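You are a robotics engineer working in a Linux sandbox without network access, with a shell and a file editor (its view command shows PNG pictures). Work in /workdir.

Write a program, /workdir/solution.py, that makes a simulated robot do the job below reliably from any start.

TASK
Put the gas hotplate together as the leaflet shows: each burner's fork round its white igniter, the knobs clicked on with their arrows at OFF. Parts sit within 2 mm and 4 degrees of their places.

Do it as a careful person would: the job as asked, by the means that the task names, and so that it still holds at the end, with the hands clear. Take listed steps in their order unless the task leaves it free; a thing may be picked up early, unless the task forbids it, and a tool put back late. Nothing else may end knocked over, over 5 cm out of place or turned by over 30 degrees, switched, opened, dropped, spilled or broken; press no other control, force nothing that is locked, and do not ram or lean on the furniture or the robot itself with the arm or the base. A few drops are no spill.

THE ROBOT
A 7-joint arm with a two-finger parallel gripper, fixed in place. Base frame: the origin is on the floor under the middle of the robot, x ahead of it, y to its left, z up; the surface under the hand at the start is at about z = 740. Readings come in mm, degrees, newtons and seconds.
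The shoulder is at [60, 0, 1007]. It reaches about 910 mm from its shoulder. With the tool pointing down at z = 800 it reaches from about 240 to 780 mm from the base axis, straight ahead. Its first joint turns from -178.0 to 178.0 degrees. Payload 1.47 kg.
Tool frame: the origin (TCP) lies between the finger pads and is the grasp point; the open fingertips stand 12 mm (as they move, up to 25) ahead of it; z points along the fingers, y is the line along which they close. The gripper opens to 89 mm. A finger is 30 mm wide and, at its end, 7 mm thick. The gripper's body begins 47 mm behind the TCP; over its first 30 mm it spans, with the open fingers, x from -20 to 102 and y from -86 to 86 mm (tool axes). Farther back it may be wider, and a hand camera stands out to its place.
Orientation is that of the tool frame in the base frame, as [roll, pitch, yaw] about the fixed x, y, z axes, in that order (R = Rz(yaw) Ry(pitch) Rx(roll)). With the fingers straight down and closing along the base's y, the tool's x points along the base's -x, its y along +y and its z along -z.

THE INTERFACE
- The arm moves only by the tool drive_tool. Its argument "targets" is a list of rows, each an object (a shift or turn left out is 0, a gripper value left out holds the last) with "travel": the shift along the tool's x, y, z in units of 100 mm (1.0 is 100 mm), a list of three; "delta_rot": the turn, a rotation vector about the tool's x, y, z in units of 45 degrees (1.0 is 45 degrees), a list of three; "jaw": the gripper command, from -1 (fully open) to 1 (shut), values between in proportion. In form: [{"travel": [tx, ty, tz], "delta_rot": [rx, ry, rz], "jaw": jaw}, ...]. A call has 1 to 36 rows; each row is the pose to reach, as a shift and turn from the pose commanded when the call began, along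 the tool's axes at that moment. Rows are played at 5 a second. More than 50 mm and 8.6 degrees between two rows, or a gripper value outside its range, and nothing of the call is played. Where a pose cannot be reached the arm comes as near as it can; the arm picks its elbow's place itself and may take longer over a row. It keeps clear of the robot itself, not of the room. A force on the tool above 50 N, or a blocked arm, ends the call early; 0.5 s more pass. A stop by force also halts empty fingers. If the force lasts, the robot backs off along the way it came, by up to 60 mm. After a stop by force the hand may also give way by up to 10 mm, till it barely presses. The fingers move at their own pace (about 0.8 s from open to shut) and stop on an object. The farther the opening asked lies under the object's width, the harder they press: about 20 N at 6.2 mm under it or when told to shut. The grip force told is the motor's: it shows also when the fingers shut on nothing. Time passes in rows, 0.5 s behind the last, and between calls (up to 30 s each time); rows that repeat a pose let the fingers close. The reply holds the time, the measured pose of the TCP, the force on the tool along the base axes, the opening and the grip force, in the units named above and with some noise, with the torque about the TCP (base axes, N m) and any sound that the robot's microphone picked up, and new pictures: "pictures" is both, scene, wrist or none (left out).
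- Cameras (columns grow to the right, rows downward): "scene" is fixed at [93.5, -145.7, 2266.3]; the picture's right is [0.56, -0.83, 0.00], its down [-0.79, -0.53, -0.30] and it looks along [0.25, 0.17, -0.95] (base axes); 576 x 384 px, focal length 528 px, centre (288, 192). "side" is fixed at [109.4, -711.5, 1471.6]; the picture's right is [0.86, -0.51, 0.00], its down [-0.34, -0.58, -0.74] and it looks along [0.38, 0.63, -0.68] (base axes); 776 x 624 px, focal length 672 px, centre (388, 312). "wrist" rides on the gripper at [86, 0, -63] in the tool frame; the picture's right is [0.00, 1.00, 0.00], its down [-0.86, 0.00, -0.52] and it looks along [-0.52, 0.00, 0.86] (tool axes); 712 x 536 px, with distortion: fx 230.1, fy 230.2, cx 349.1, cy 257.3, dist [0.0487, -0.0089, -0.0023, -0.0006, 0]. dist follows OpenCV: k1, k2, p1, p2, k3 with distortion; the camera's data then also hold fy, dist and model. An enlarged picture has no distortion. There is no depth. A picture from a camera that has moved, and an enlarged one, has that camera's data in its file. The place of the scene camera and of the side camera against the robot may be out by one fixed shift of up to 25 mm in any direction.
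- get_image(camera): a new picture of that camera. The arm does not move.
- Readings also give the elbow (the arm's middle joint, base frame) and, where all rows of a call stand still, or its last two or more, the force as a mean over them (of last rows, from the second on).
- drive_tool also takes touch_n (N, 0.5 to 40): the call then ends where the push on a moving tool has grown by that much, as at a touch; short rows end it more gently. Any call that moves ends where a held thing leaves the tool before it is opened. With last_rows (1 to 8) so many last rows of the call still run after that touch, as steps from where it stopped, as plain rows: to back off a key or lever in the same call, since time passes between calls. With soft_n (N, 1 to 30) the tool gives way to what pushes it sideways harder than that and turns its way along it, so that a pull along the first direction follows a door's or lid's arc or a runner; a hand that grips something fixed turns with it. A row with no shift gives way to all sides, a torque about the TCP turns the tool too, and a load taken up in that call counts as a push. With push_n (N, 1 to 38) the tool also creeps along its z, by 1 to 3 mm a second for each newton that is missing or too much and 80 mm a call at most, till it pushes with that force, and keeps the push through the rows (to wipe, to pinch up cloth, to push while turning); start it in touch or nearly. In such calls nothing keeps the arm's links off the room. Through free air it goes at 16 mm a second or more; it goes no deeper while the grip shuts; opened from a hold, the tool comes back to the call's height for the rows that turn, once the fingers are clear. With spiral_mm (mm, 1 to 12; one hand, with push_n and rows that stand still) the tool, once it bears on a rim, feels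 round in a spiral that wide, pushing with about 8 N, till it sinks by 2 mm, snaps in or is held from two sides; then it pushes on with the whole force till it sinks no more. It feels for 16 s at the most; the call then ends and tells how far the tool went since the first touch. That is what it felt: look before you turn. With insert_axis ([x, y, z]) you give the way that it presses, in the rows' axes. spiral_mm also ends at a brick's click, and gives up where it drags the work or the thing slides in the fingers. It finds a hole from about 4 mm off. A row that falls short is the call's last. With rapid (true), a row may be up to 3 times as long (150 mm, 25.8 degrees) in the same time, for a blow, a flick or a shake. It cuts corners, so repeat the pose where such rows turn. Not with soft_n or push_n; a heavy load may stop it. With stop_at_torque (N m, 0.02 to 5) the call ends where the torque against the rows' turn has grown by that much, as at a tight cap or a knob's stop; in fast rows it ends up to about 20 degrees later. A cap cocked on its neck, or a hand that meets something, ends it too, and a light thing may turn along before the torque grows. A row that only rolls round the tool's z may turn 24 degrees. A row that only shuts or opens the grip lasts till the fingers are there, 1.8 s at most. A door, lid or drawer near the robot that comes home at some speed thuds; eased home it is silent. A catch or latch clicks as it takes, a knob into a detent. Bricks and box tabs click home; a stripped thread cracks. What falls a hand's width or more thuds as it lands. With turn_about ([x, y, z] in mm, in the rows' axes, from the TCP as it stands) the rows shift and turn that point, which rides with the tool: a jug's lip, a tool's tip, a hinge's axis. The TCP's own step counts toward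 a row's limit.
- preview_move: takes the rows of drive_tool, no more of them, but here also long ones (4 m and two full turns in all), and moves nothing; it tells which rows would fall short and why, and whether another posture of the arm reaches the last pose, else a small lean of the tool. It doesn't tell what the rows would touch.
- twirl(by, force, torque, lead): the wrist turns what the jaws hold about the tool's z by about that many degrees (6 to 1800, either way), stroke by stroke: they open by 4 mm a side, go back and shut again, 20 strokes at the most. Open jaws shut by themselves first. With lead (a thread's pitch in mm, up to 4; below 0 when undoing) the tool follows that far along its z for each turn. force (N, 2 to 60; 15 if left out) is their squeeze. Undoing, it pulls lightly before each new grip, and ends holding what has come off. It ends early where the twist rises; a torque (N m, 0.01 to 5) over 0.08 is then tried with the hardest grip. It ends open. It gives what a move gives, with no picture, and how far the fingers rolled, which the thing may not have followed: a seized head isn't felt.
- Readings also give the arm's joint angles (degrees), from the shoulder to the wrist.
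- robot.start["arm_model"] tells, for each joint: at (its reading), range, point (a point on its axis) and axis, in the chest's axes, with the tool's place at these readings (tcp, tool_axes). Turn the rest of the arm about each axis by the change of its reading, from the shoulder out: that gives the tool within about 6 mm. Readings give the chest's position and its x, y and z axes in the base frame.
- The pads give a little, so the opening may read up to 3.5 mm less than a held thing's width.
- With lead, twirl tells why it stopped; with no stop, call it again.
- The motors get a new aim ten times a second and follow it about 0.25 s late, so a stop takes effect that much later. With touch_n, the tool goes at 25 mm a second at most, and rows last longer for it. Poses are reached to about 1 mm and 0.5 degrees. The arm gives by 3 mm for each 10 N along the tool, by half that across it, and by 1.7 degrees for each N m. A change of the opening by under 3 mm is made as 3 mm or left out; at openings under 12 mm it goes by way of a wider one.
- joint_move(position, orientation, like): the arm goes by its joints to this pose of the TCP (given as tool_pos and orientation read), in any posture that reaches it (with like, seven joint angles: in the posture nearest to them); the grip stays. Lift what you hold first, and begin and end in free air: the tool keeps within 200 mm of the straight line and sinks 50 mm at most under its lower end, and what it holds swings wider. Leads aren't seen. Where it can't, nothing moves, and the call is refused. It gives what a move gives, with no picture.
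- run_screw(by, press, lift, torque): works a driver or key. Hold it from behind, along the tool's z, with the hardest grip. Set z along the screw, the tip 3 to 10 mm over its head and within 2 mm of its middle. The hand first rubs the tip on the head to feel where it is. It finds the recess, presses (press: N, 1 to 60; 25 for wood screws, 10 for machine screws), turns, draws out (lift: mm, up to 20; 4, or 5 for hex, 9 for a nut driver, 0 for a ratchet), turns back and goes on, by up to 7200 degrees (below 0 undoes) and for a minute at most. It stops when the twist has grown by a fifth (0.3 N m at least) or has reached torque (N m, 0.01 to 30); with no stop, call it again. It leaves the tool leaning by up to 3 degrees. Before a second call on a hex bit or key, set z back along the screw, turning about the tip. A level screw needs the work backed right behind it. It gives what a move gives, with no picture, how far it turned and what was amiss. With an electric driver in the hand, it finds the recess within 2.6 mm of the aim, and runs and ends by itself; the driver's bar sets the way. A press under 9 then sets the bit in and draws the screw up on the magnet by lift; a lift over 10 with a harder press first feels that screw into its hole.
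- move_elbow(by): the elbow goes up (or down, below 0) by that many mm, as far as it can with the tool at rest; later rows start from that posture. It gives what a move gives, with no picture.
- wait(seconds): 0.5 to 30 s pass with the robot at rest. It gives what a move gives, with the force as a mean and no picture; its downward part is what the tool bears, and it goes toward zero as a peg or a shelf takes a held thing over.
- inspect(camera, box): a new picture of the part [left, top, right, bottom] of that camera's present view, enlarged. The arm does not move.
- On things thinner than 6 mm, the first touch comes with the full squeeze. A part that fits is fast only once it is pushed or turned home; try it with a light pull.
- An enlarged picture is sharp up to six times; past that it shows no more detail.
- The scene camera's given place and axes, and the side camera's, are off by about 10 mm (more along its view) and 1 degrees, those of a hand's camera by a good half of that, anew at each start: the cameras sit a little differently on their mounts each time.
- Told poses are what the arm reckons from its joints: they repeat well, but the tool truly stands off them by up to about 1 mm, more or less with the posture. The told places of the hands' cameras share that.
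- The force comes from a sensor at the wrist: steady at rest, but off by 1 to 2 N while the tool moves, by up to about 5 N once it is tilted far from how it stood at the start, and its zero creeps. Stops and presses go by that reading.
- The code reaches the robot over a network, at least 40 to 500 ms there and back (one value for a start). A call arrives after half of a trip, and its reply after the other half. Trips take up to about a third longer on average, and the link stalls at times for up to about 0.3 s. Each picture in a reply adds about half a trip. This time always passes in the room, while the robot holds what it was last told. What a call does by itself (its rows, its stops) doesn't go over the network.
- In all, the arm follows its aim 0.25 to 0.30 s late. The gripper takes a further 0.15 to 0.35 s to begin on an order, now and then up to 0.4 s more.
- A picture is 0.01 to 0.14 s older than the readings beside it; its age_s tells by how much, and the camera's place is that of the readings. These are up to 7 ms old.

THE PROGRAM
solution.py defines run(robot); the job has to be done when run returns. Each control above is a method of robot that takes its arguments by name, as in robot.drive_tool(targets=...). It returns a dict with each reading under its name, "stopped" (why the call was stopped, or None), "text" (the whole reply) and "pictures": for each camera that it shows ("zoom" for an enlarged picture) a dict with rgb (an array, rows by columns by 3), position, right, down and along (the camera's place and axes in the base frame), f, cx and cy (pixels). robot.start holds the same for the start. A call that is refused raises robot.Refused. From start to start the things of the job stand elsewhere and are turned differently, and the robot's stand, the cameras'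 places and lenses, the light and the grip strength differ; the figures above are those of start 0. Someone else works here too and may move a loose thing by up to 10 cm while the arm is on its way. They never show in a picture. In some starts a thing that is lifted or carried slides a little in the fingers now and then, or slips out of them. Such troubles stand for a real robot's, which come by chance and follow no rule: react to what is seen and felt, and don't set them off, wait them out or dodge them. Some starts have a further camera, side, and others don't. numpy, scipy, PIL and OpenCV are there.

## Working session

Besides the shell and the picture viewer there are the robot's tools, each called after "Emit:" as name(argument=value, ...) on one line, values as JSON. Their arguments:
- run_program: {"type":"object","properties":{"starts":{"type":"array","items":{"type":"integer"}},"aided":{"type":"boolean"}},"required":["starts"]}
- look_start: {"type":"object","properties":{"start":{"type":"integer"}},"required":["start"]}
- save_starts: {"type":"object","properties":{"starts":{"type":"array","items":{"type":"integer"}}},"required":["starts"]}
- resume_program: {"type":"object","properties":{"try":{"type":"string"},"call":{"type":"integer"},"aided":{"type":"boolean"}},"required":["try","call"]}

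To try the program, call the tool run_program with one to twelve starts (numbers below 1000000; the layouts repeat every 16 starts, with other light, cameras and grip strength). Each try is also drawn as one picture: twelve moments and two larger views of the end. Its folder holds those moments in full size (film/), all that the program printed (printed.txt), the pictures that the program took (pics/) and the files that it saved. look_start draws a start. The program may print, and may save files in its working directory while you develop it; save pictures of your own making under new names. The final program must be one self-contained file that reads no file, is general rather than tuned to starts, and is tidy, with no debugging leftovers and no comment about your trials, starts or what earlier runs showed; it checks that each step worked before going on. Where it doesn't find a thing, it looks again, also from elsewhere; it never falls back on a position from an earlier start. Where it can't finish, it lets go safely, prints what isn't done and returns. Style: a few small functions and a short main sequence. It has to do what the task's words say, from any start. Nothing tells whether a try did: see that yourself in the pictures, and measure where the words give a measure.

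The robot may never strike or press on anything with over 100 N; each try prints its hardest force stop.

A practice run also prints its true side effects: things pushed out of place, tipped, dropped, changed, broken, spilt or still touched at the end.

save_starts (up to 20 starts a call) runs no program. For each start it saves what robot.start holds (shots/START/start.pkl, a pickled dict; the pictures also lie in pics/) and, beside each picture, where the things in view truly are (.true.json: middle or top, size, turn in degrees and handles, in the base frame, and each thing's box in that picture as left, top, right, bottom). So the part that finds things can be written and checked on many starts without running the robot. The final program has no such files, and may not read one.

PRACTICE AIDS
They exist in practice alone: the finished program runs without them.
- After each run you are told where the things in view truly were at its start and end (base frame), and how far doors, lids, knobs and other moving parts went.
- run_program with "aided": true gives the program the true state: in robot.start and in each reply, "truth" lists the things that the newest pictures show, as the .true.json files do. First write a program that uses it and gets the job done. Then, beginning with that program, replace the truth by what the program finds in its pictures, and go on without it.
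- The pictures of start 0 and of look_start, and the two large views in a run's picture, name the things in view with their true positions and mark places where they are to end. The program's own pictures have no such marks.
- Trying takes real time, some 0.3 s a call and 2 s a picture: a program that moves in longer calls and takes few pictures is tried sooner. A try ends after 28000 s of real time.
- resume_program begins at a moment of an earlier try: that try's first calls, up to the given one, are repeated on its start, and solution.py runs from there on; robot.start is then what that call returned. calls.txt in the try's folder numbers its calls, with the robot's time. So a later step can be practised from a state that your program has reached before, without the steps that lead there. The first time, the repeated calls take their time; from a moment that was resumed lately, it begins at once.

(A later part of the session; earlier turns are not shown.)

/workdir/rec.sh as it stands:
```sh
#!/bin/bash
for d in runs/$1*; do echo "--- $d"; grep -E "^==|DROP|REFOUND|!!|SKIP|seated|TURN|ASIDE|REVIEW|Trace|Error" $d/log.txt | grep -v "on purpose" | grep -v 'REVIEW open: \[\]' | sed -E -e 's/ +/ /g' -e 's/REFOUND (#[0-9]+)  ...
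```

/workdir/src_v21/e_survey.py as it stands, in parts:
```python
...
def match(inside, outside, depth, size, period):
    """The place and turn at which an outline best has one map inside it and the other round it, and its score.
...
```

Emit:
run_program(starts=[229,215,221,210,232,233,234,235,236,237], aided=true)

```text
start 229: the program ran to its end; ended at 826 s after 332 calls; force stops 0; side effects: none; picture: runs/025_start229/film.png
truly, at the start (base frame, mm): hotplate base middle [418.0, 79.0, 789.0], turned -92.0 degrees; large drip ring middle [365.0, 453.0, 747.0], turned 178.0 degrees; large burner body middle [699.0, 203.0, 756.0], turned -169.0 degrees; large flame ring middle [696.0, 52.0, 748.0], turned -100.0 degrees; black ring cap middle [718.0, -73.0, 747.0], turned -179.0 degrees; inner flame crown middle [451.0, 594.0, 750.0], turned 125.0 degrees; inner burner disc middle [328.0, 622.0, 747.0], turned -24.0 degrees; large grate middle [630.0, 487.0, 774.0], turned 118.0 degrees; small drip ring middle [382.0, -284.0, 747.0], turned -22.0 degrees; small burner body middle [847.0, -240.0, 755.0], turned 153.0 degrees; small flame ring middle [771.0, -371.0, 748.0], turned 70.0 degrees; small burner disc middle [638.0, -205.0, 747.0], turned 98.0 degrees; small grate middle [602.0, -396.0, 774.0], turned 57.0 degrees; red gas knob middle [309.0, -459.0, 754.0], turned 91.0 degrees; red gas knob middle [421.0, -513.0, 754.0], turned -165.0 degrees; red gas knob middle [372.0, -428.0, 754.0], turned 56.0 degrees
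truly, at the end (base frame, mm): hotplate base middle [418.0, 79.0, 789.0], turned -92.0 degrees; large drip ring middle [449.0, 188.0, 807.0], turned 146.0 degrees; large burner body middle [443.0, 189.0, 822.0], turned -92.0 degrees; large flame ring middle [449.0, 189.0, 834.0], turned -82.0 degrees; black ring cap middle [449.0, 188.0, 843.0], turned -150.0 degrees; inner flame crown middle [449.0, 189.0, 836.0], turned 81.0 degrees; inner burner disc middle [449.0, 189.0, 847.0], turned -66.0 degrees; large grate middle [450.0, 189.0, 834.0], turned 88.0 degrees; small drip ring middle [442.0, -47.0, 807.0], turned 16.0 degrees; small burner body middle [436.0, -46.0, 821.0], turned -89.0 degrees; small flame ring middle [441.0, -46.0, 834.0], turned 58.0 degrees; small burner disc middle [442.0, -47.0, 843.0], turned 110.0 degrees; small grate middle [442.0, -47.0, 834.0], turned 88.0 degrees; red gas knob middle [291.0, -42.0, 817.0], turned -91.0 degrees; red gas knob middle [296.0, 142.0, 817.0], turned -92.0 degrees; red gas knob middle [299.0, 242.0, 817.0], turned -91.0 degrees
The hotplate is put together.

start 215: the program ran to its end; ended at 1149 s after 486 calls; force stops 0; side effects: none; picture: runs/025_start215/film.png
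truly, at the start (base frame, mm): hotplate base middle [445.0, 70.0, 789.0], turned -90.0 degrees; large drip ring middle [387.0, 418.0, 747.0], turned -88.0 degrees; large burner body middle [719.0, 216.0, 756.0], turned -72.0 degrees; large flame ring middle [715.0, 71.0, 748.0], turned -176.0 degrees; black ring cap middle [745.0, -53.0, 747.0], turned -86.0 degrees; inner flame crown middle [323.0, 631.0, 750.0], turned 63.0 degrees; inner burner disc middle [437.0, 578.0, 747.0], turned -140.0 degrees; large grate middle [679.0, 541.0, 774.0], turned 68.0 degrees; small drip ring middle [360.0, -275.0, 747.0], turned -1.0 degrees; small burner body middle [712.0, -168.0, 755.0], turned 96.0 degrees; small flame ring middle [856.0, -231.0, 748.0], turned -48.0 degrees; small burner disc middle [720.0, -312.0, 747.0], turned 151.0 degrees; small grate middle [562.0, -332.0, 774.0], turned -84.0 degrees; red gas knob middle [436.0, -524.0, 754.0], turned 40.0 degrees; red gas knob middle [351.0, -467.0, 754.0], turned 25.0 degrees; red gas knob middle [498.0, -508.0, 754.0], turned -31.0 degrees
truly, at the end (base frame, mm): hotplate base middle [445.0, 70.0, 789.0], turned -90.0 degrees; large drip ring middle [473.0, 180.0, 807.0], turned -134.0 degrees; large burner body middle [468.0, 180.0, 822.0], turned -90.0 degrees; large flame ring middle [474.0, 179.0, 834.0], turned -156.0 degrees; black ring cap middle [475.0, 179.0, 843.0], turned -76.0 degrees; inner flame crown middle [474.0, 180.0, 836.0], turned 9.0 degrees; inner burner disc middle [474.0, 179.0, 847.0], turned -171.0 degrees; large grate middle [473.0, 179.0, 834.0], turned 0.0 degrees; small drip ring middle [474.0, -55.0, 807.0], turned 29.0 degrees; small burner body middle [467.0, -55.0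, 821.0], turned -88.0 degrees; small flame ring middle [473.0, -55.0, 834.0], turned 11.0 degrees; small burner disc middle [473.0, -55.0, 843.0], turned 170.0 degrees; small grate middle [473.0, -56.0, 834.0], turned -90.0 degrees; red gas knob middle [322.0, -55.0, 817.0], turned -90.0 degrees; red gas knob middle [322.0, 230.0, 817.0], turned -90.0 degrees; red gas knob middle [322.0, 130.0, 817.0], turned -90.0 degrees
Trying again: the arm did not get to its goal: stopped in row 10: the held thing left the tool; the commanded pose is now the measured one
Trying again: the arm did not get to its goal: stopped in row 8: the held thing left the tool; the commanded pose is now the measured one
The hotplate is put together.

start 221: the program ran to its end; ended at 3629 s after 1388 calls; force stops 1, the hardest at 50 N; side effects: gh big grate on the floor; picture: runs/025_start221/film.png
truly, at the start (base frame, mm): hotplate base middle [473.0, 37.0, 789.0], turned -90.0 degrees; large drip ring middle [454.0, 384.0, 747.0], turned -98.0 degrees; large burner body middle [742.0, 205.0, 756.0], turned -53.0 degrees; large flame ring middle [738.0, 67.0, 748.0], turned -91.0 degrees; black ring cap middle [785.0, -59.0, 747.0], turned 75.0 degrees; inner flame crown middle [313.0, 327.0, 750.0], turned 144.0 degrees; inner burner disc middle [485.0, 543.0, 747.0], turned 45.0 degrees; large grate middle [706.0, 505.0, 774.0], turned -74.0 degrees; small drip ring middle [394.0, -338.0, 747.0], turned -91.0 degrees; small burner body middle [748.0, -177.0, 755.0], turned 83.0 degrees; small flame ring middle [767.0, -264.0, 748.0], turned 2.0 degrees; small burner disc middle [807.0, -403.0, 747.0], turned -60.0 degrees; small grate middle [595.0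, -370.0, 774.0], turned -106.0 degrees; red gas knob middle [305.0, -516.0, 754.0], turned 64.0 degrees; red gas knob middle [416.0, -478.0, 754.0], turned 83.0 degrees; red gas knob middle [430.0, -565.0, 754.0], turned -167.0 degrees
truly, at the end (base frame, mm): hotplate base middle [473.0, 37.0, 789.0], turned -90.0 degrees; large drip ring middle [501.0, 146.0, 807.0], turned -122.0 degrees; large burner body middle [494.0, 147.0, 822.0], turned -90.0 degrees; large flame ring middle [500.0, 147.0, 834.0], turned -92.0 degrees; black ring cap middle [500.0, 147.0, 843.0], turned 136.0 degrees; inner flame crown middle [501.0, 147.0, 836.0], turned 111.0 degrees; inner burner disc middle [501.0, 146.0, 847.0], turned -22.0 degrees; large grate middle [125.0, 332.0, 34.0], turned -105.0 degrees; small drip ring middle [499.0, -88.0, 807.0], turned -63.0 degrees; small burner body middle [494.0, -89.0, 821.0], turned -89.0 degrees; small flame ring middle [501.0, -88.0, 834.0], turned 32.0 degrees; small burner disc middle [500.0, -88.0, 843.0], turned -9.0 degrees; small grate middle [572.0, -366.0, 774.0], turned -103.0 degrees; red gas knob middle [305.0, -516.0, 754.0], turned 64.0 degrees; red gas knob middle [416.0, -478.0, 754.0], turned 83.0 degrees; red gas knob middle [430.0, -565.0, 754.0], turned -167.0 degrees
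Trying again: the arm did not get to its goal: stopped in row 4: the held thing left the tool; the commanded pose is now the measured one
Trying again: the large grate does not go on to its seat
Trying again: the arm did not get to its goal: stopped in row 5: the held thing left the tool; the commanded pose is now the measured one
Trying again: the fingers met something on their way to the black ring cap
Trying again: the fingers met something on their way to the large flame ring
Trying again: the fingers did not close on the large flame ring
Trying again: the arm did not get to its goal: stopped in row 10: the held thing left the tool; the commanded pose is now the measured one
Trying again: the fingers met something on their way to the large grate
Trying again: the fingers met something on their way to the large grate
Trying again: the fingers met something on their way to the large grate
Trying again: the arm did not get to its goal: out of reach
Trying again: the large grate is not to be seen
Stopped: the large grate could not be put on. Not in place: large grate, small grate, red gas knob, red gas knob, red gas knob

start 210: the program ran to its end; ended at 853 s after 385 calls; force stops 0; side effects: none; picture: runs/025_start210/film.png
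truly, at the start (base frame, mm): hotplate base middle [419.0, 110.0, 789.0], turned -89.0 degrees; large drip ring middle [457.0, 499.0, 747.0], turned -109.0 degrees; large burner body middle [706.0, 320.0, 756.0], turned -87.0 degrees; large flame ring middle [676.0, 198.0, 748.0], turned -98.0 degrees; black ring cap middle [686.0, -33.0, 747.0], turned -158.0 degrees; inner flame crown middle [408.0, 671.0, 750.0], turned -67.0 degrees; inner burner disc middle [301.0, 614.0, 747.0], turned -25.0 degrees; large grate middle [737.0, 534.0, 774.0], turned -121.0 degrees; small drip ring middle [348.0, -218.0, 747.0], turned -81.0 degrees; small burner body middle [723.0, -167.0, 755.0], turned -175.0 degrees; small flame ring middle [727.0, -333.0, 748.0], turned 114.0 degrees; small burner disc middle [515.0, -421.0, 747.0], turned 78.0 degrees; small grate middle [570.0, -232.0, 774.0], turned -87.0 degrees; red gas knob middle [311.0, -341.0, 754.0], turned -103.0 degrees; red gas knob middle [418.0, -437.0, 754.0], turned 29.0 degrees; red gas knob middle [429.0, -347.0, 754.0], turned 104.0 degrees
truly, at the end (base frame, mm): hotplate base middle [419.0, 110.0, 789.0], turned -89.0 degrees; large drip ring middle [443.0, 220.0, 807.0], turned -126.0 degrees; large burner body middle [438.0, 221.0, 822.0], turned -89.0 degrees; large flame ring middle [444.0, 221.0, 834.0], turned -85.0 degrees; black ring cap middle [443.0, 221.0, 843.0], turned -127.0 degrees; inner flame crown middle [444.0, 221.0, 836.0], turned -115.0 degrees; inner burner disc middle [443.0, 221.0, 847.0], turned -65.0 degrees; large grate middle [444.0, 221.0, 834.0], turned -179.0 degrees; small drip ring middle [449.0, -13.0, 807.0], turned -39.0 degrees; small burner body middle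 [444.0, -14.0, 821.0], turned -88.0 degrees; small flame ring middle [450.0, -14.0, 834.0], turned 166.0 degrees; small burner disc middle [450.0, -14.0, 843.0], turned 120.0 degrees; small grate middle [451.0, -14.0, 834.0], turned -89.0 degrees; red gas knob middle [294.0, 167.0, 817.0], turned -89.0 degrees; red gas knob middle [298.0, -18.0, 817.0], turned -89.0 degrees; red gas knob middle [292.0, 267.0, 817.0], turned -88.0 degrees
Trying again: the arm did not get to its goal: stopped in row 4: the held thing left the tool; the commanded pose is now the measured one
Trying again: the arm did not get to its goal: stopped in row 5: the held thing left the tool; the commanded pose is now the measured one
The hotplate is put together.

start 232: the program ran to its end; ended at 4655 s after 1009 calls; force stops 0; side effects: none; picture: runs/025_start232/film.png
truly, at the start (base frame, mm): hotplate base middle [421.0, 23.0, 789.0], turned -92.0 degrees; large drip ring middle [400.0, 424.0, 747.0], turned 22.0 degrees; large burner body middle [735.0, 213.0, 756.0], turned -81.0 degrees; large flame ring middle [678.0, 77.0, 748.0], turned -96.0 degrees; black ring cap middle [748.0, -57.0, 747.0], turned -95.0 degrees; inner flame crown middle [375.0, 588.0, 750.0], turned 161.0 degrees; inner burner disc middle [298.0, 590.0, 747.0], turned 171.0 degrees; large grate middle [657.0, 398.0, 774.0], turned 96.0 degrees; small drip ring middle [375.0, -317.0, 747.0], turned -1.0 degrees; small burner body middle [677.0, -210.0, 755.0], turned -113.0 degrees; small flame ring middle [829.0, -216.0, 748.0], turned 140.0 degrees; small burner disc middle [725.0, -314.0, 747.0], turned -113.0 degrees; small grate middle [582.0, -483.0, 774.0], turned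 -90.0 degrees; red gas knob middle [349.0, -471.0, 754.0], turned 179.0 degrees; red gas knob middle [460.0, -527.0, 754.0], turned -159.0 degrees; red gas knob middle [499.0, -352.0, 754.0], turned 18.0 degrees
truly, at the end (base frame, mm): hotplate base middle [421.0, 23.0, 789.0], turned -92.0 degrees; large drip ring middle [452.0, 131.0, 807.0], turned -9.0 degrees; large burner body middle [446.0, 132.0, 822.0], turned -92.0 degrees; large flame ring middle [678.0, 77.0, 748.0], turned -96.0 degrees; black ring cap middle [748.0, -57.0, 747.0], turned -95.0 degrees; inner flame crown middle [375.0, 588.0, 750.0], turned 161.0 degrees; inner burner disc middle [298.0, 590.0, 747.0], turned 171.0 degrees; large grate middle [657.0, 398.0, 774.0], turned 96.0 degrees; small drip ring middle [446.0, -103.0, 807.0], turned 26.0 degrees; small burner body middle [358.0, 451.0, 764.0], turned -46.0 degrees; small flame ring middle [829.0, -216.0, 748.0], turned 140.0 degrees; small burner disc middle [725.0, -314.0, 747.0], turned -113.0 degrees; small grate middle [582.0, -483.0, 774.0], turned -90.0 degrees; red gas knob middle [349.0, -471.0, 754.0], turned 179.0 degrees; red gas knob middle [460.0, -527.0, 754.0], turned -159.0 degrees; red gas knob middle [499.0, -352.0, 754.0], turned 18.0 degrees
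Trying again: the arm did not get to its goal: stopped in row 7: the held thing left the tool; the commanded pose is now the measured one
Trying again: the arm did not get to its goal: stopped in row 7: the held thing left the tool; the commanded pose is now the measured one
Trying again: the fingers met something on their way to the small burner body
Trying again: the small burner body is not where it should be
Trying again: the small burner body is not where it should be
Trying again: the small burner body is not where it should be
Trying again: the small burner body is not where it should be
Trying again: the small burner body is not where it should be
Trying again: the small burner body is not to be seen
Stopped: the small burner body could not be put on. Not in place: small burner body, inner flame crown, large flame ring, small flame ring, inner burner disc, black ring cap, small burner disc, large grate, small grate, red gas knob, red gas knob, red gas knob

start 233: the program ran to its end; ended at 826 s after 399 calls; force stops 0; side effects: none; picture: runs/025_start233/film.png
truly, at the start (base frame, mm): hotplate base middle [445.0, 70.0, 789.0], turned -90.0 degrees; large drip ring middle [352.0, 416.0, 747.0], turned -82.0 degrees; large burner body middle [720.0, 271.0, 756.0], turned -15.0 degrees; large flame ring middle [690.0, 126.0, 748.0], turned -82.0 degrees; black ring cap middle [709.0, -16.0, 747.0], turned -151.0 degrees; inner flame crown middle [440.0, 592.0, 750.0], turned -121.0 degrees; inner burner disc middle [340.0, 660.0, 747.0], turned -62.0 degrees; large grate middle [734.0, 475.0, 774.0], turned -98.0 degrees; small drip ring middle [342.0, -268.0, 747.0], turned -82.0 degrees; small burner body middle [746.0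, -226.0, 755.0], turned 145.0 degrees; small flame ring middle [853.0, -227.0, 748.0], turned -143.0 degrees; small burner disc middle [691.0, -417.0, 747.0], turned -90.0 degrees; small grate middle [542.0, -275.0, 774.0], turned -87.0 degrees; red gas knob middle [385.0, -390.0, 754.0], turned -90.0 degrees; red gas knob middle [323.0, -495.0, 754.0], turned 162.0 degrees; red gas knob middle [420.0, -513.0, 754.0], turned 130.0 degrees
truly, at the end (base frame, mm): hotplate base middle [445.0, 70.0, 789.0], turned -90.0 degrees; large drip ring middle [473.0, 181.0, 807.0], turned -119.0 degrees; large burner body middle [467.0, 180.0, 822.0], turned -90.0 degrees; large flame ring middle [473.0, 180.0, 834.0], turned -72.0 degrees; black ring cap middle [474.0, 181.0, 843.0], turned -122.0 degrees; inner flame crown middle [474.0, 180.0, 836.0], turned -163.0 degrees; inner burner disc middle [474.0, 180.0, 847.0], turned -115.0 degrees; large grate middle [474.0, 181.0, 834.0], turned -180.0 degrees; small drip ring middle [473.0, -54.0, 807.0], turned -44.0 degrees; small burner body middle [467.0, -55.0, 821.0], turned -90.0 degrees; small flame ring middle [473.0, -55.0, 834.0], turned 167.0 degrees; small burner disc middle [474.0, -54.0, 843.0], turned -80.0 degrees; small grate middle [474.0, -55.0, 834.0], turned -90.0 degrees; red gas knob middle [322.0, 230.0, 817.0], turned -91.0 degrees; red gas knob middle [322.0, -55.0, 817.0], turned -90.0 degrees; red gas knob middle [322.0, 130.0, 817.0], turned -90.0 degrees
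Trying again: the fingers met something on their way to the large drip ring
Trying again: the arm did not get to its goal: stopped in row 5: the held thing left the tool; the commanded pose is now the measured one
Trying again: the arm did not get to its goal: stopped in row 9: the held thing left the tool; the commanded pose is now the measured one
The hotplate is put together.

start 234: the program ran to its end; ended at 681 s after 318 calls; force stops 0; side effects: none; picture: runs/025_start234/film.png
truly, at the start (base frame, mm): hotplate base middle [445.0, 70.0, 789.0], turned -90.0 degrees; large drip ring middle [362.0, 451.0, 747.0], turned 104.0 degrees; large burner body middle [721.0, 265.0, 756.0], turned -51.0 degrees; large flame ring middle [711.0, 101.0, 748.0], turned -86.0 degrees; black ring cap middle [698.0, -44.0, 747.0], turned -80.0 degrees; inner flame crown middle [415.0, 654.0, 750.0], turned -40.0 degrees; inner burner disc middle [523.0, 340.0, 747.0], turned 57.0 degrees; large grate middle [698.0, 489.0, 774.0], turned 18.0 degrees; small drip ring middle [352.0, -270.0, 747.0], turned -89.0 degrees; small burner body middle [684.0, -166.0, 755.0], turned -34.0 degrees; small flame ring middle [755.0, -267.0, 748.0], turned 80.0 degrees; small burner disc middle [796.0, -414.0, 747.0], turned -62.0 degrees; small grate middle [561.0, -343.0, 774.0], turned 126.0 degrees; red gas knob middle [311.0, -458.0, 754.0], turned -2.0 degrees; red gas knob middle [286.0, -402.0, 754.0], turned 132.0 degrees; red gas knob middle [405.0, -509.0, 754.0], turned -133.0 degrees
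truly, at the end (base frame, mm): hotplate base middle [445.0, 70.0, 789.0], turned -90.0 degrees; large drip ring middle [472.0, 180.0, 807.0], turned 64.0 degrees; large burner body middle [467.0, 180.0, 822.0], turned -90.0 degrees; large flame ring middle [473.0, 180.0, 834.0], turned -66.0 degrees; black ring cap middle [472.0, 181.0, 843.0], turned -51.0 degrees; inner flame crown middle [473.0, 180.0, 836.0], turned -59.0 degrees; inner burner disc middle [472.0, 180.0, 847.0], turned -14.0 degrees; large grate middle [472.0, 180.0, 834.0], turned 0.0 degrees; small drip ring middle [474.0, -55.0, 807.0], turned -59.0 degrees; small burner body middle [467.0, -55.0, 821.0], turned -90.0 degrees; small flame ring middle [474.0, -55.0, 834.0], turned 70.0 degrees; small burner disc middle [474.0, -55.0, 843.0], turned -72.0 degrees; small grate middle [474.0, -55.0, 834.0], turned 180.0 degrees; red gas knob middle [322.0, -55.0, 817.0], turned -90.0 degrees; red gas knob middle [322.0, 130.0, 817.0], turned -90.0 degrees; red gas knob middle [322.0, 230.0, 817.0], turned -89.0 degrees
The hotplate is put together.

start 235: the program ran to its end; ended at 992 s after 468 calls; force stops 1, the hardest at 50 N; side effects: none; picture: runs/025_start235/film.png
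truly, at the start (base frame, mm): hotplate base middle [446.0, -30.0, 789.0], turned -90.0 degrees; large drip ring middle [310.0, 346.0, 747.0], turned -86.0 degrees; large burner body middle [719.0, 179.0, 756.0], turned -78.0 degrees; large flame ring middle [699.0, 33.0, 748.0], turned -84.0 degrees; black ring cap middle [693.0, -134.0, 747.0], turned -111.0 degrees; inner flame crown middle [300.0, 489.0, 750.0], turned -115.0 degrees; inner burner disc middle [523.0, 254.0, 747.0], turned 71.0 degrees; large grate middle [587.0, 426.0, 774.0], turned 10.0 degrees; small drip ring middle [357.0, -378.0, 747.0], turned -72.0 degrees; small burner body middle [696.0, -261.0, 755.0], turned -95.0 degrees; small flame ring middle [799.0, -424.0, 748.0], turned 83.0 degrees; small burner disc middle [710.0, -396.0, 747.0], turned 162.0 degrees; small grate middle [547.0, -374.0, 774.0], turned 90.0 degrees; red gas knob middle [374.0, -516.0, 754.0], turned 95.0 degrees; red gas knob middle [525.0, -497.0, 754.0], turned 22.0 degrees; red gas knob middle [437.0, -567.0, 754.0], turned -127.0 degrees
truly, at the end (base frame, mm): hotplate base middle [445.0, -30.0, 789.0], turned -90.0 degrees; large drip ring middle [472.0, 80.0, 807.0], turned -126.0 degrees; large burner body middle [467.0, 80.0, 822.0], turned -89.0 degrees; large flame ring middle [474.0, 80.0, 834.0], turned -71.0 degrees; black ring cap middle [473.0, 81.0, 843.0], turned -71.0 degrees; inner flame crown middle [474.0, 80.0, 836.0], turned -166.0 degrees; inner burner disc middle [473.0, 79.0, 847.0], turned -7.0 degrees; large grate middle [472.0, 80.0, 834.0], turned 90.0 degrees; small drip ring middle [474.0, -155.0, 807.0], turned -42.0 degrees; small burner body middle [468.0, -155.0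, 821.0], turned -91.0 degrees; small flame ring middle [474.0, -156.0, 834.0], turned 85.0 degrees; small burner disc middle [474.0, -155.0, 843.0], turned -159.0 degrees; small grate middle [474.0, -155.0, 834.0], turned 90.0 degrees; red gas knob middle [322.0, 130.0, 817.0], turned -90.0 degrees; red gas knob middle [322.0, -155.0, 817.0], turned -90.0 degrees; red gas knob middle [322.0, 30.0, 817.0], turned -90.0 degrees
Trying again: the arm did not get to its goal: stopped in row 16: the force on the tool passed its limit at 50 N (the readings are from after the stop); the commanded pose is now the measured one
The hotplate is put together.

start 236: the program ran to its end; ended at 743 s after 301 calls; force stops 0; side effects: none; picture: runs/025_start236/film.png
truly, at the start (base frame, mm): hotplate base middle [428.0, 57.0, 789.0], turned -87.0 degrees; large drip ring middle [391.0, 428.0, 747.0], turned -70.0 degrees; large burner body middle [693.0, 252.0, 756.0], turned -90.0 degrees; large flame ring middle [692.0, 108.0, 748.0], turned -172.0 degrees; black ring cap middle [673.0, -19.0, 747.0], turned -91.0 degrees; inner flame crown middle [407.0, 588.0, 750.0], turned -172.0 degrees; inner burner disc middle [338.0, 591.0, 747.0], turned -149.0 degrees; large grate middle [680.0, 478.0, 774.0], turned 21.0 degrees; small drip ring middle [392.0, -266.0, 747.0], turned 1.0 degrees; small burner body middle [723.0, -134.0, 755.0], turned 76.0 degrees; small flame ring middle [618.0, -480.0, 748.0], turned 97.0 degrees; small burner disc middle [822.0, -283.0, 747.0], turned 119.0 degrees; small grate middle [625.0, -292.0, 774.0], turned -96.0 degrees; red gas knob middle [276.0, -507.0, 754.0], turned -20.0 degrees; red gas knob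 middle [354.0, -427.0, 754.0], turned -75.0 degrees; red gas knob middle [431.0, -443.0, 754.0], turned 28.0 degrees
truly, at the end (base frame, mm): hotplate base middle [428.0, 57.0, 789.0], turned -87.0 degrees; large drip ring middle [449.0, 168.0, 807.0], turned -96.0 degrees; large burner body middle [443.0, 168.0, 822.0], turned -86.0 degrees; large flame ring middle [449.0, 169.0, 834.0], turned -147.0 degrees; black ring cap middle [449.0, 168.0, 843.0], turned -58.0 degrees; inner flame crown middle [449.0, 168.0, 836.0], turned 150.0 degrees; inner burner disc middle [449.0, 169.0, 847.0], turned 170.0 degrees; large grate middle [449.0, 169.0, 834.0], turned 3.0 degrees; small drip ring middle [462.0, -66.0, 807.0], turned 34.0 degrees; small burner body middle [457.0, -66.0, 821.0], turned -87.0 degrees; small flame ring middle [463.0, -66.0, 834.0], turned 149.0 degrees; small burner disc middle [463.0, -66.0, 843.0], turned 75.0 degrees; small grate middle [463.0, -66.0, 834.0], turned -87.0 degrees; red gas knob middle [312.0, -75.0, 817.0], turned -86.0 degrees; red gas knob middle [301.0, 110.0, 817.0], turned -86.0 degrees; red gas knob middle [295.0, 209.0, 817.0], turned -87.0 degrees
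The hotplate is put together.

start 237: the program ran to its end; ended at 1028 s after 466 calls; force stops 0; side effects: none; picture: runs/025_start237/film.png
truly, at the start (base frame, mm): hotplate base middle [473.0, 36.0, 789.0], turned -90.0 degrees; large drip ring middle [454.0, 383.0, 747.0], turned -98.0 degrees; large burner body middle [742.0, 204.0, 756.0], turned -53.0 degrees; large flame ring middle [738.0, 66.0, 748.0], turned -91.0 degrees; black ring cap middle [785.0, -60.0, 747.0], turned 75.0 degrees; inner flame crown middle [313.0, 327.0, 750.0], turned 144.0 degrees; inner burner disc middle [485.0, 543.0, 747.0], turned 45.0 degrees; large grate middle [706.0, 505.0, 774.0], turned -74.0 degrees; small drip ring middle [393.0, -338.0, 747.0], turned -91.0 degrees; small burner body middle [748.0, -178.0, 755.0], turned 83.0 degrees; small flame ring middle [767.0, -264.0, 748.0], turned 2.0 degrees; small burner disc middle [807.0, -404.0, 747.0], turned -60.0 degrees; small grate middle [595.0, -370.0, 774.0], turned -106.0 degrees; red gas knob middle [305.0, -516.0, 754.0], turned 64.0 degrees; red gas knob middle [416.0, -478.0, 754.0], turned 83.0 degrees; red gas knob middle [430.0, -565.0, 754.0], turned -167.0 degrees
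truly, at the end (base frame, mm): hotplate base middle [473.0, 36.0, 789.0], turned -90.0 degrees; large drip ring middle [501.0, 145.0, 807.0], turned -118.0 degrees; large burner body middle [495.0, 147.0, 822.0], turned -89.0 degrees; large flame ring middle [500.0, 146.0, 834.0], turned -68.0 degrees; black ring cap middle [500.0, 146.0, 843.0], turned 99.0 degrees; inner flame crown middle [501.0, 146.0, 836.0], turned 105.0 degrees; inner burner disc middle [500.0, 146.0, 847.0], turned 14.0 degrees; large grate middle [501.0, 147.0, 834.0], turned -90.0 degrees; small drip ring middle [499.0, -88.0, 807.0], turned -63.0 degrees; small burner body middle [494.0, -88.0, 821.0], turned -90.0 degrees; small flame ring middle [500.0, -88.0, 834.0], turned 31.0 degrees; small burner disc middle [500.0, -88.0, 843.0], turned -10.0 degrees; small grate middle [500.0, -88.0, 834.0], turned -90.0 degrees; red gas knob middle [349.0, -88.0, 817.0], turned -90.0 degrees; red gas knob middle [349.0, 97.0, 817.0], turned -90.0 degrees; red gas knob middle [350.0, 197.0, 817.0], turned -90.0 degrees
Trying again: the arm did not get to its goal: stopped in row 5: the held thing left the tool; the commanded pose is now the measured one
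Trying again: the arm did not get to its goal: stopped in row 5: the held thing left the tool; the commanded pose is now the measured one
Trying again: the black ring cap is not where it should be
Trying again: the fingers did not close on the small grate
The hotplate is put together.
```

```bash
cd /workdir; cp -r src src_v22; ./rec.sh 025 1300; cat > gr.sh <<'E'
for d in "$@"; do [ -f $d/log.txt ] || continue; echo -n "${d: -3} "; awk '/^== (large|small) grate/{f=1; printf " |%s", substr($2,1,1)} /^== (red|inner|black|large [dbf]|small [dbf])/{f=0} f&&/pick_up 3 /{match($0,/ G [0-9.]+/); printf " G%s", substr($0,RSTART+3,RLENGTH-3)} f&&/fit measure_load/{match($0,/tilt [0-9]+\/[0-9]+/); s=substr($0,RSTART+5,RLENGTH-5); sub(/.*\//,"",s); printf " %s",s} f&&/\. travel .* w [0-9]\./{printf " >"} f&&/!!/{printf " !"}' $d/log.txt; echo; done
E
bash gr.sh runs/025_*
```

```text
--- runs/025_start210

 large burner body!! travel @ 4 slip F#36(713,320,739) [ 0.1 -0.9 -0.5] tilt 0/0 R[large burner body] OK
 small burner disc OK R[inner burner disc]
 small grate!! lift_clear @ 5 slip F#104(577,-234,739) [-0.2 -0.7 -0.3] tilt 0/0 R[small grate] OK
--- runs/025_start215

 large drip ring!! travel @ 10 slip F#34(410,357,775) [0.1 0.5 0.2] tilt 23/23 R[large drip ring] BAD [ 0.1 -0.9 0. 1.9 -3.2 -0.1] OK
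 inner burner disc!! travel @ 8 slip F#87(448,484,740) [-0. 0.9 0.4] tilt 0/0 R[small drip ring, inner burner disc]
 large grate BAD [-2.1 0.4 0.2 -0. -0.1 -0. ] OK
--- runs/025_start221

 large burner body!! travel @ 4 slip F#36(747,207,740) [ 0.1 -1. 0.2] tilt 0/0 R[large burner body] OK
 large grate!! carry_to does not go on to its seat A tool 25 roll -1 part lean 0 drop -0 F#97(672,393,740) [ 0.6 -0.3 0.4] tilt 0/0 R[large grate] OK
 small grate!! lift_clear @ 5 slip F#127(571,-366,740) [-0.9 -0.4 0.4] tilt 0/0 R[black ring cap, small grate]
 large grate A tool 16 roll -111 part lean 6 drop -1!! travel @ 30 slip
 black ring cap!! pick_up the fingers met something on their way to cap F#162(488,187,831) [ 0.6 -0.4 -1.3] tilt 44/44 R[large flame ring, black ring cap, large grate, small grate]
 large flame ring!! pick_up the fingers met something on their way to ring F#230(499,146,833) [ 0.5 -0. 8. ] tilt 18/0 R[large flame ring, black ring cap, large grate, small grate]
 black ring cap A tool 0 roll -36 part lean 0 drop -0
 inner burner disc A tool 38 roll 65 part lean 0 drop -0
 large flame ring!! pick_up the fingers did not close on ring F#256(500,144,826) [-0.1 -0.5 0.6] tilt 0/0 R[large flame ring, inner burner disc, black ring cap, large grate, small grate]
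 inner burner disc F#276(746,122,740) [-0.1 -0.7 0.6] tilt 0/0 R[inner burner disc, black ring cap, large grate, small grate] OK
 black ring cap F#306(740,-123,740) [-0.5 -0.5 0.6] tilt 0/0 R[black ring cap, large grate, small grate]!! travel @ 10 slip F#331(680,-12,740) [-0.3 -0.8 0.6] tilt 0/0 R[black ring cap, large grate, small grate] OK
 large grate F#358(452,449,806) [ 0.7 -0.2 -1.2] tilt 180/180 R[large grate, small grate] T 30 roll 70 A tool 74 roll -87 part lean 56 drop -5 F#391(485,316,844) [-0.3 -0.3 0.4] tilt 147/147 R[inner burner disc, large grate, small grate]
 large grate T 34 roll -58!! pick_up the fingers met something on their way to the large grate F#418(486,318,844) [ 0.3 -0.2 0.2] tilt 147/147 R[large grate, small grate] T 34 roll -60!! pick_up the fingers met something on their way to the large grate F#443(487,320,844) [0. 0.1 0.2] tilt 147/147 R[large grate, small grate] T 34 roll -62!! pick_up the fingers met something on their way to the large grate F#465(488,320,844) [ 0.3 -0.5 0.4] tilt 147/147 R[large grate, small grate] T 29 roll -62 A tool 81 roll -91 part lean 92 drop -0 F#491(489,353,819) [ 0.5 -0. -2.9] tilt 168/168 R[large grate, small grate] T 40 roll 99 A tool 72 roll -68 part lean 119 drop -5 REFOUND #518 [659.9 414.5 806.6] tilt 180 R[large grate, small grate] T 30 roll 115 A tool 83 roll 96 part lean 46 drop 0!! travel out of reach!! find_again is not to be seen
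--- runs/025_start229

 small burner disc OK R[inner burner disc]
--- runs/025_start232

 small burner body!! travel @ 7 slip F#46(671,-236,740) [-0.3 0.5 -0.1] tilt 0/0 R[small burner body]!! travel @ 7 slip F#72(692,-135,769) [-0.4 0.4 -0.1] tilt 180/180 R[small burner body] T 40 roll -109!! pick_up the fingers met something on their way to body F#92(693,-135,769) [ 0.6 0.3 -0.1] tilt 180/180 R[small burner body] T 40 roll 114 A tool 73 roll -78 part lean 67 drop 12 F#166(813,-15,790) [ 470.9 -463.1 26. ] tilt 75/47 R[small drip ring, small burner body]
 small burner body T 30 roll -5!! best_fit is not where it should be F#234(813,-1,789) [ 470.6 -448. 25.7] tilt 74/47 R[small burner body] T 27 roll -4!! best_fit is not where it should be F#280(814,-22,795) [ 471.6 -472.4 28.7] tilt 77/47 R[small burner body] T 24 roll -1!! best_fit is not where it should be F#357(814,68,788) [ 471.7 -386. 23.9] tilt 74/47 R[small burner body] T 34 roll 1!! best_fit is not where it should be F#431(815,106,795) [ 469.7 -349.6 40.2] tilt 71/47 R[small burner body] T 37 roll -16!! best_fit is not where it should be!! find_again is not to be seen
--- runs/025_start233

 large drip ring!! pick_up the fingers met something on their way to ring F#27(348,478,740) [ 0.1 -0.3 0.6] tilt 0/0 R[large drip ring] OK
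 small drip ring!! lift_clear @ 5 slip F#48(338,-268,740) [-0.6 -0.3 0.6] tilt 0/0 R[small drip ring] OK
 small burner body!! travel @ 9 slip F#75(670,-184,740) [-0.3 -0.3 0.1] tilt 0/0 R[small burner body] OK
 small burner disc OK R[inner burner disc]
--- runs/025_start234

 small burner disc OK R[inner burner disc]
--- runs/025_start235

 small burner disc OK R[inner burner disc]
 large grate!! travel @ 16: the force on the tool passed its limit at 50 N (the readings are from after the stop) F#81(489,77,800) [ 0.6 -0.9 -0.1] tilt 0/0 R[inner burner disc, black ring cap, large grate] A tool 6 roll 46 part lean 0 drop 0
 large grate F#117(455,377,740) [ 0.2 -0.5 -0.1] tilt 0/0 R[large grate] OK
--- runs/025_start236

 small burner disc OK R[inner burner disc]
--- runs/025_start237

 large flame ring!! travel @ 5 slip F#46(739,60,740) [ 0.1 -0.4 0.9] tilt 0/0 R[large flame ring] OK
 small flame ring!! travel @ 5 slip F#71(768,-264,740) [ 0.3 -0.2 0.9] tilt 0/0 R[small flame ring] OK
 black ring cap!! best_fit is not where it should be F#99(723,-73,740) [0.8 0.5 0.4] tilt 0/0 R[black ring cap] OK
 small burner disc OK R[inner burner disc]
 small grate!! pick_up the fingers did not close on the small grate F#153(546,-342,740) [ 0.6 -0.2 0.2] tilt 0/0 R[small grate] OK
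210  |l G27.0 G27.0 2 > 7 |s G27.0 ! G26.9 0 > 0
215  |l G22.1 G22.1 21 58 58 > 57 14 16 > 26 51 55 > 57 G22.0 |s G21.6 0 > 66 45 > 47 23 38 39 > 39
221  |l G23.7 G24.1 13 > 18 48 49 > 53 19 21 > 25 ! > G24.1 14 > 49 19 36 38 > 39 |s G0.1 G24.0 ! |l G23.8 21 22 > ! |l G23.8 162 160 > > |l ! ! ! G23.7 152 > G24.5 151 130 > > G23.7 162 159 > ! !
229  |l G27.8 G28.2 2 > 5 |s G27.8 0 > 0
232 
233  |l G28.2 G27.8 0 > 1 |s G27.9 0 > 0
234  |l G20.3 G20.2 18 17 > 18 |s G20.0 1 > 2
235  |l G23.2 21 > 33 0 > ! G22.8 6 > |l G22.4 1 > 3 |s G23.3 0 > 0
236  |l G28.1 G28.1 0 > 2 |s G28.0 0 > 0
237  |l G26.9 G26.9 0 > 1 |s G0.0 G22.0 ! G27.1 0 > 0
```

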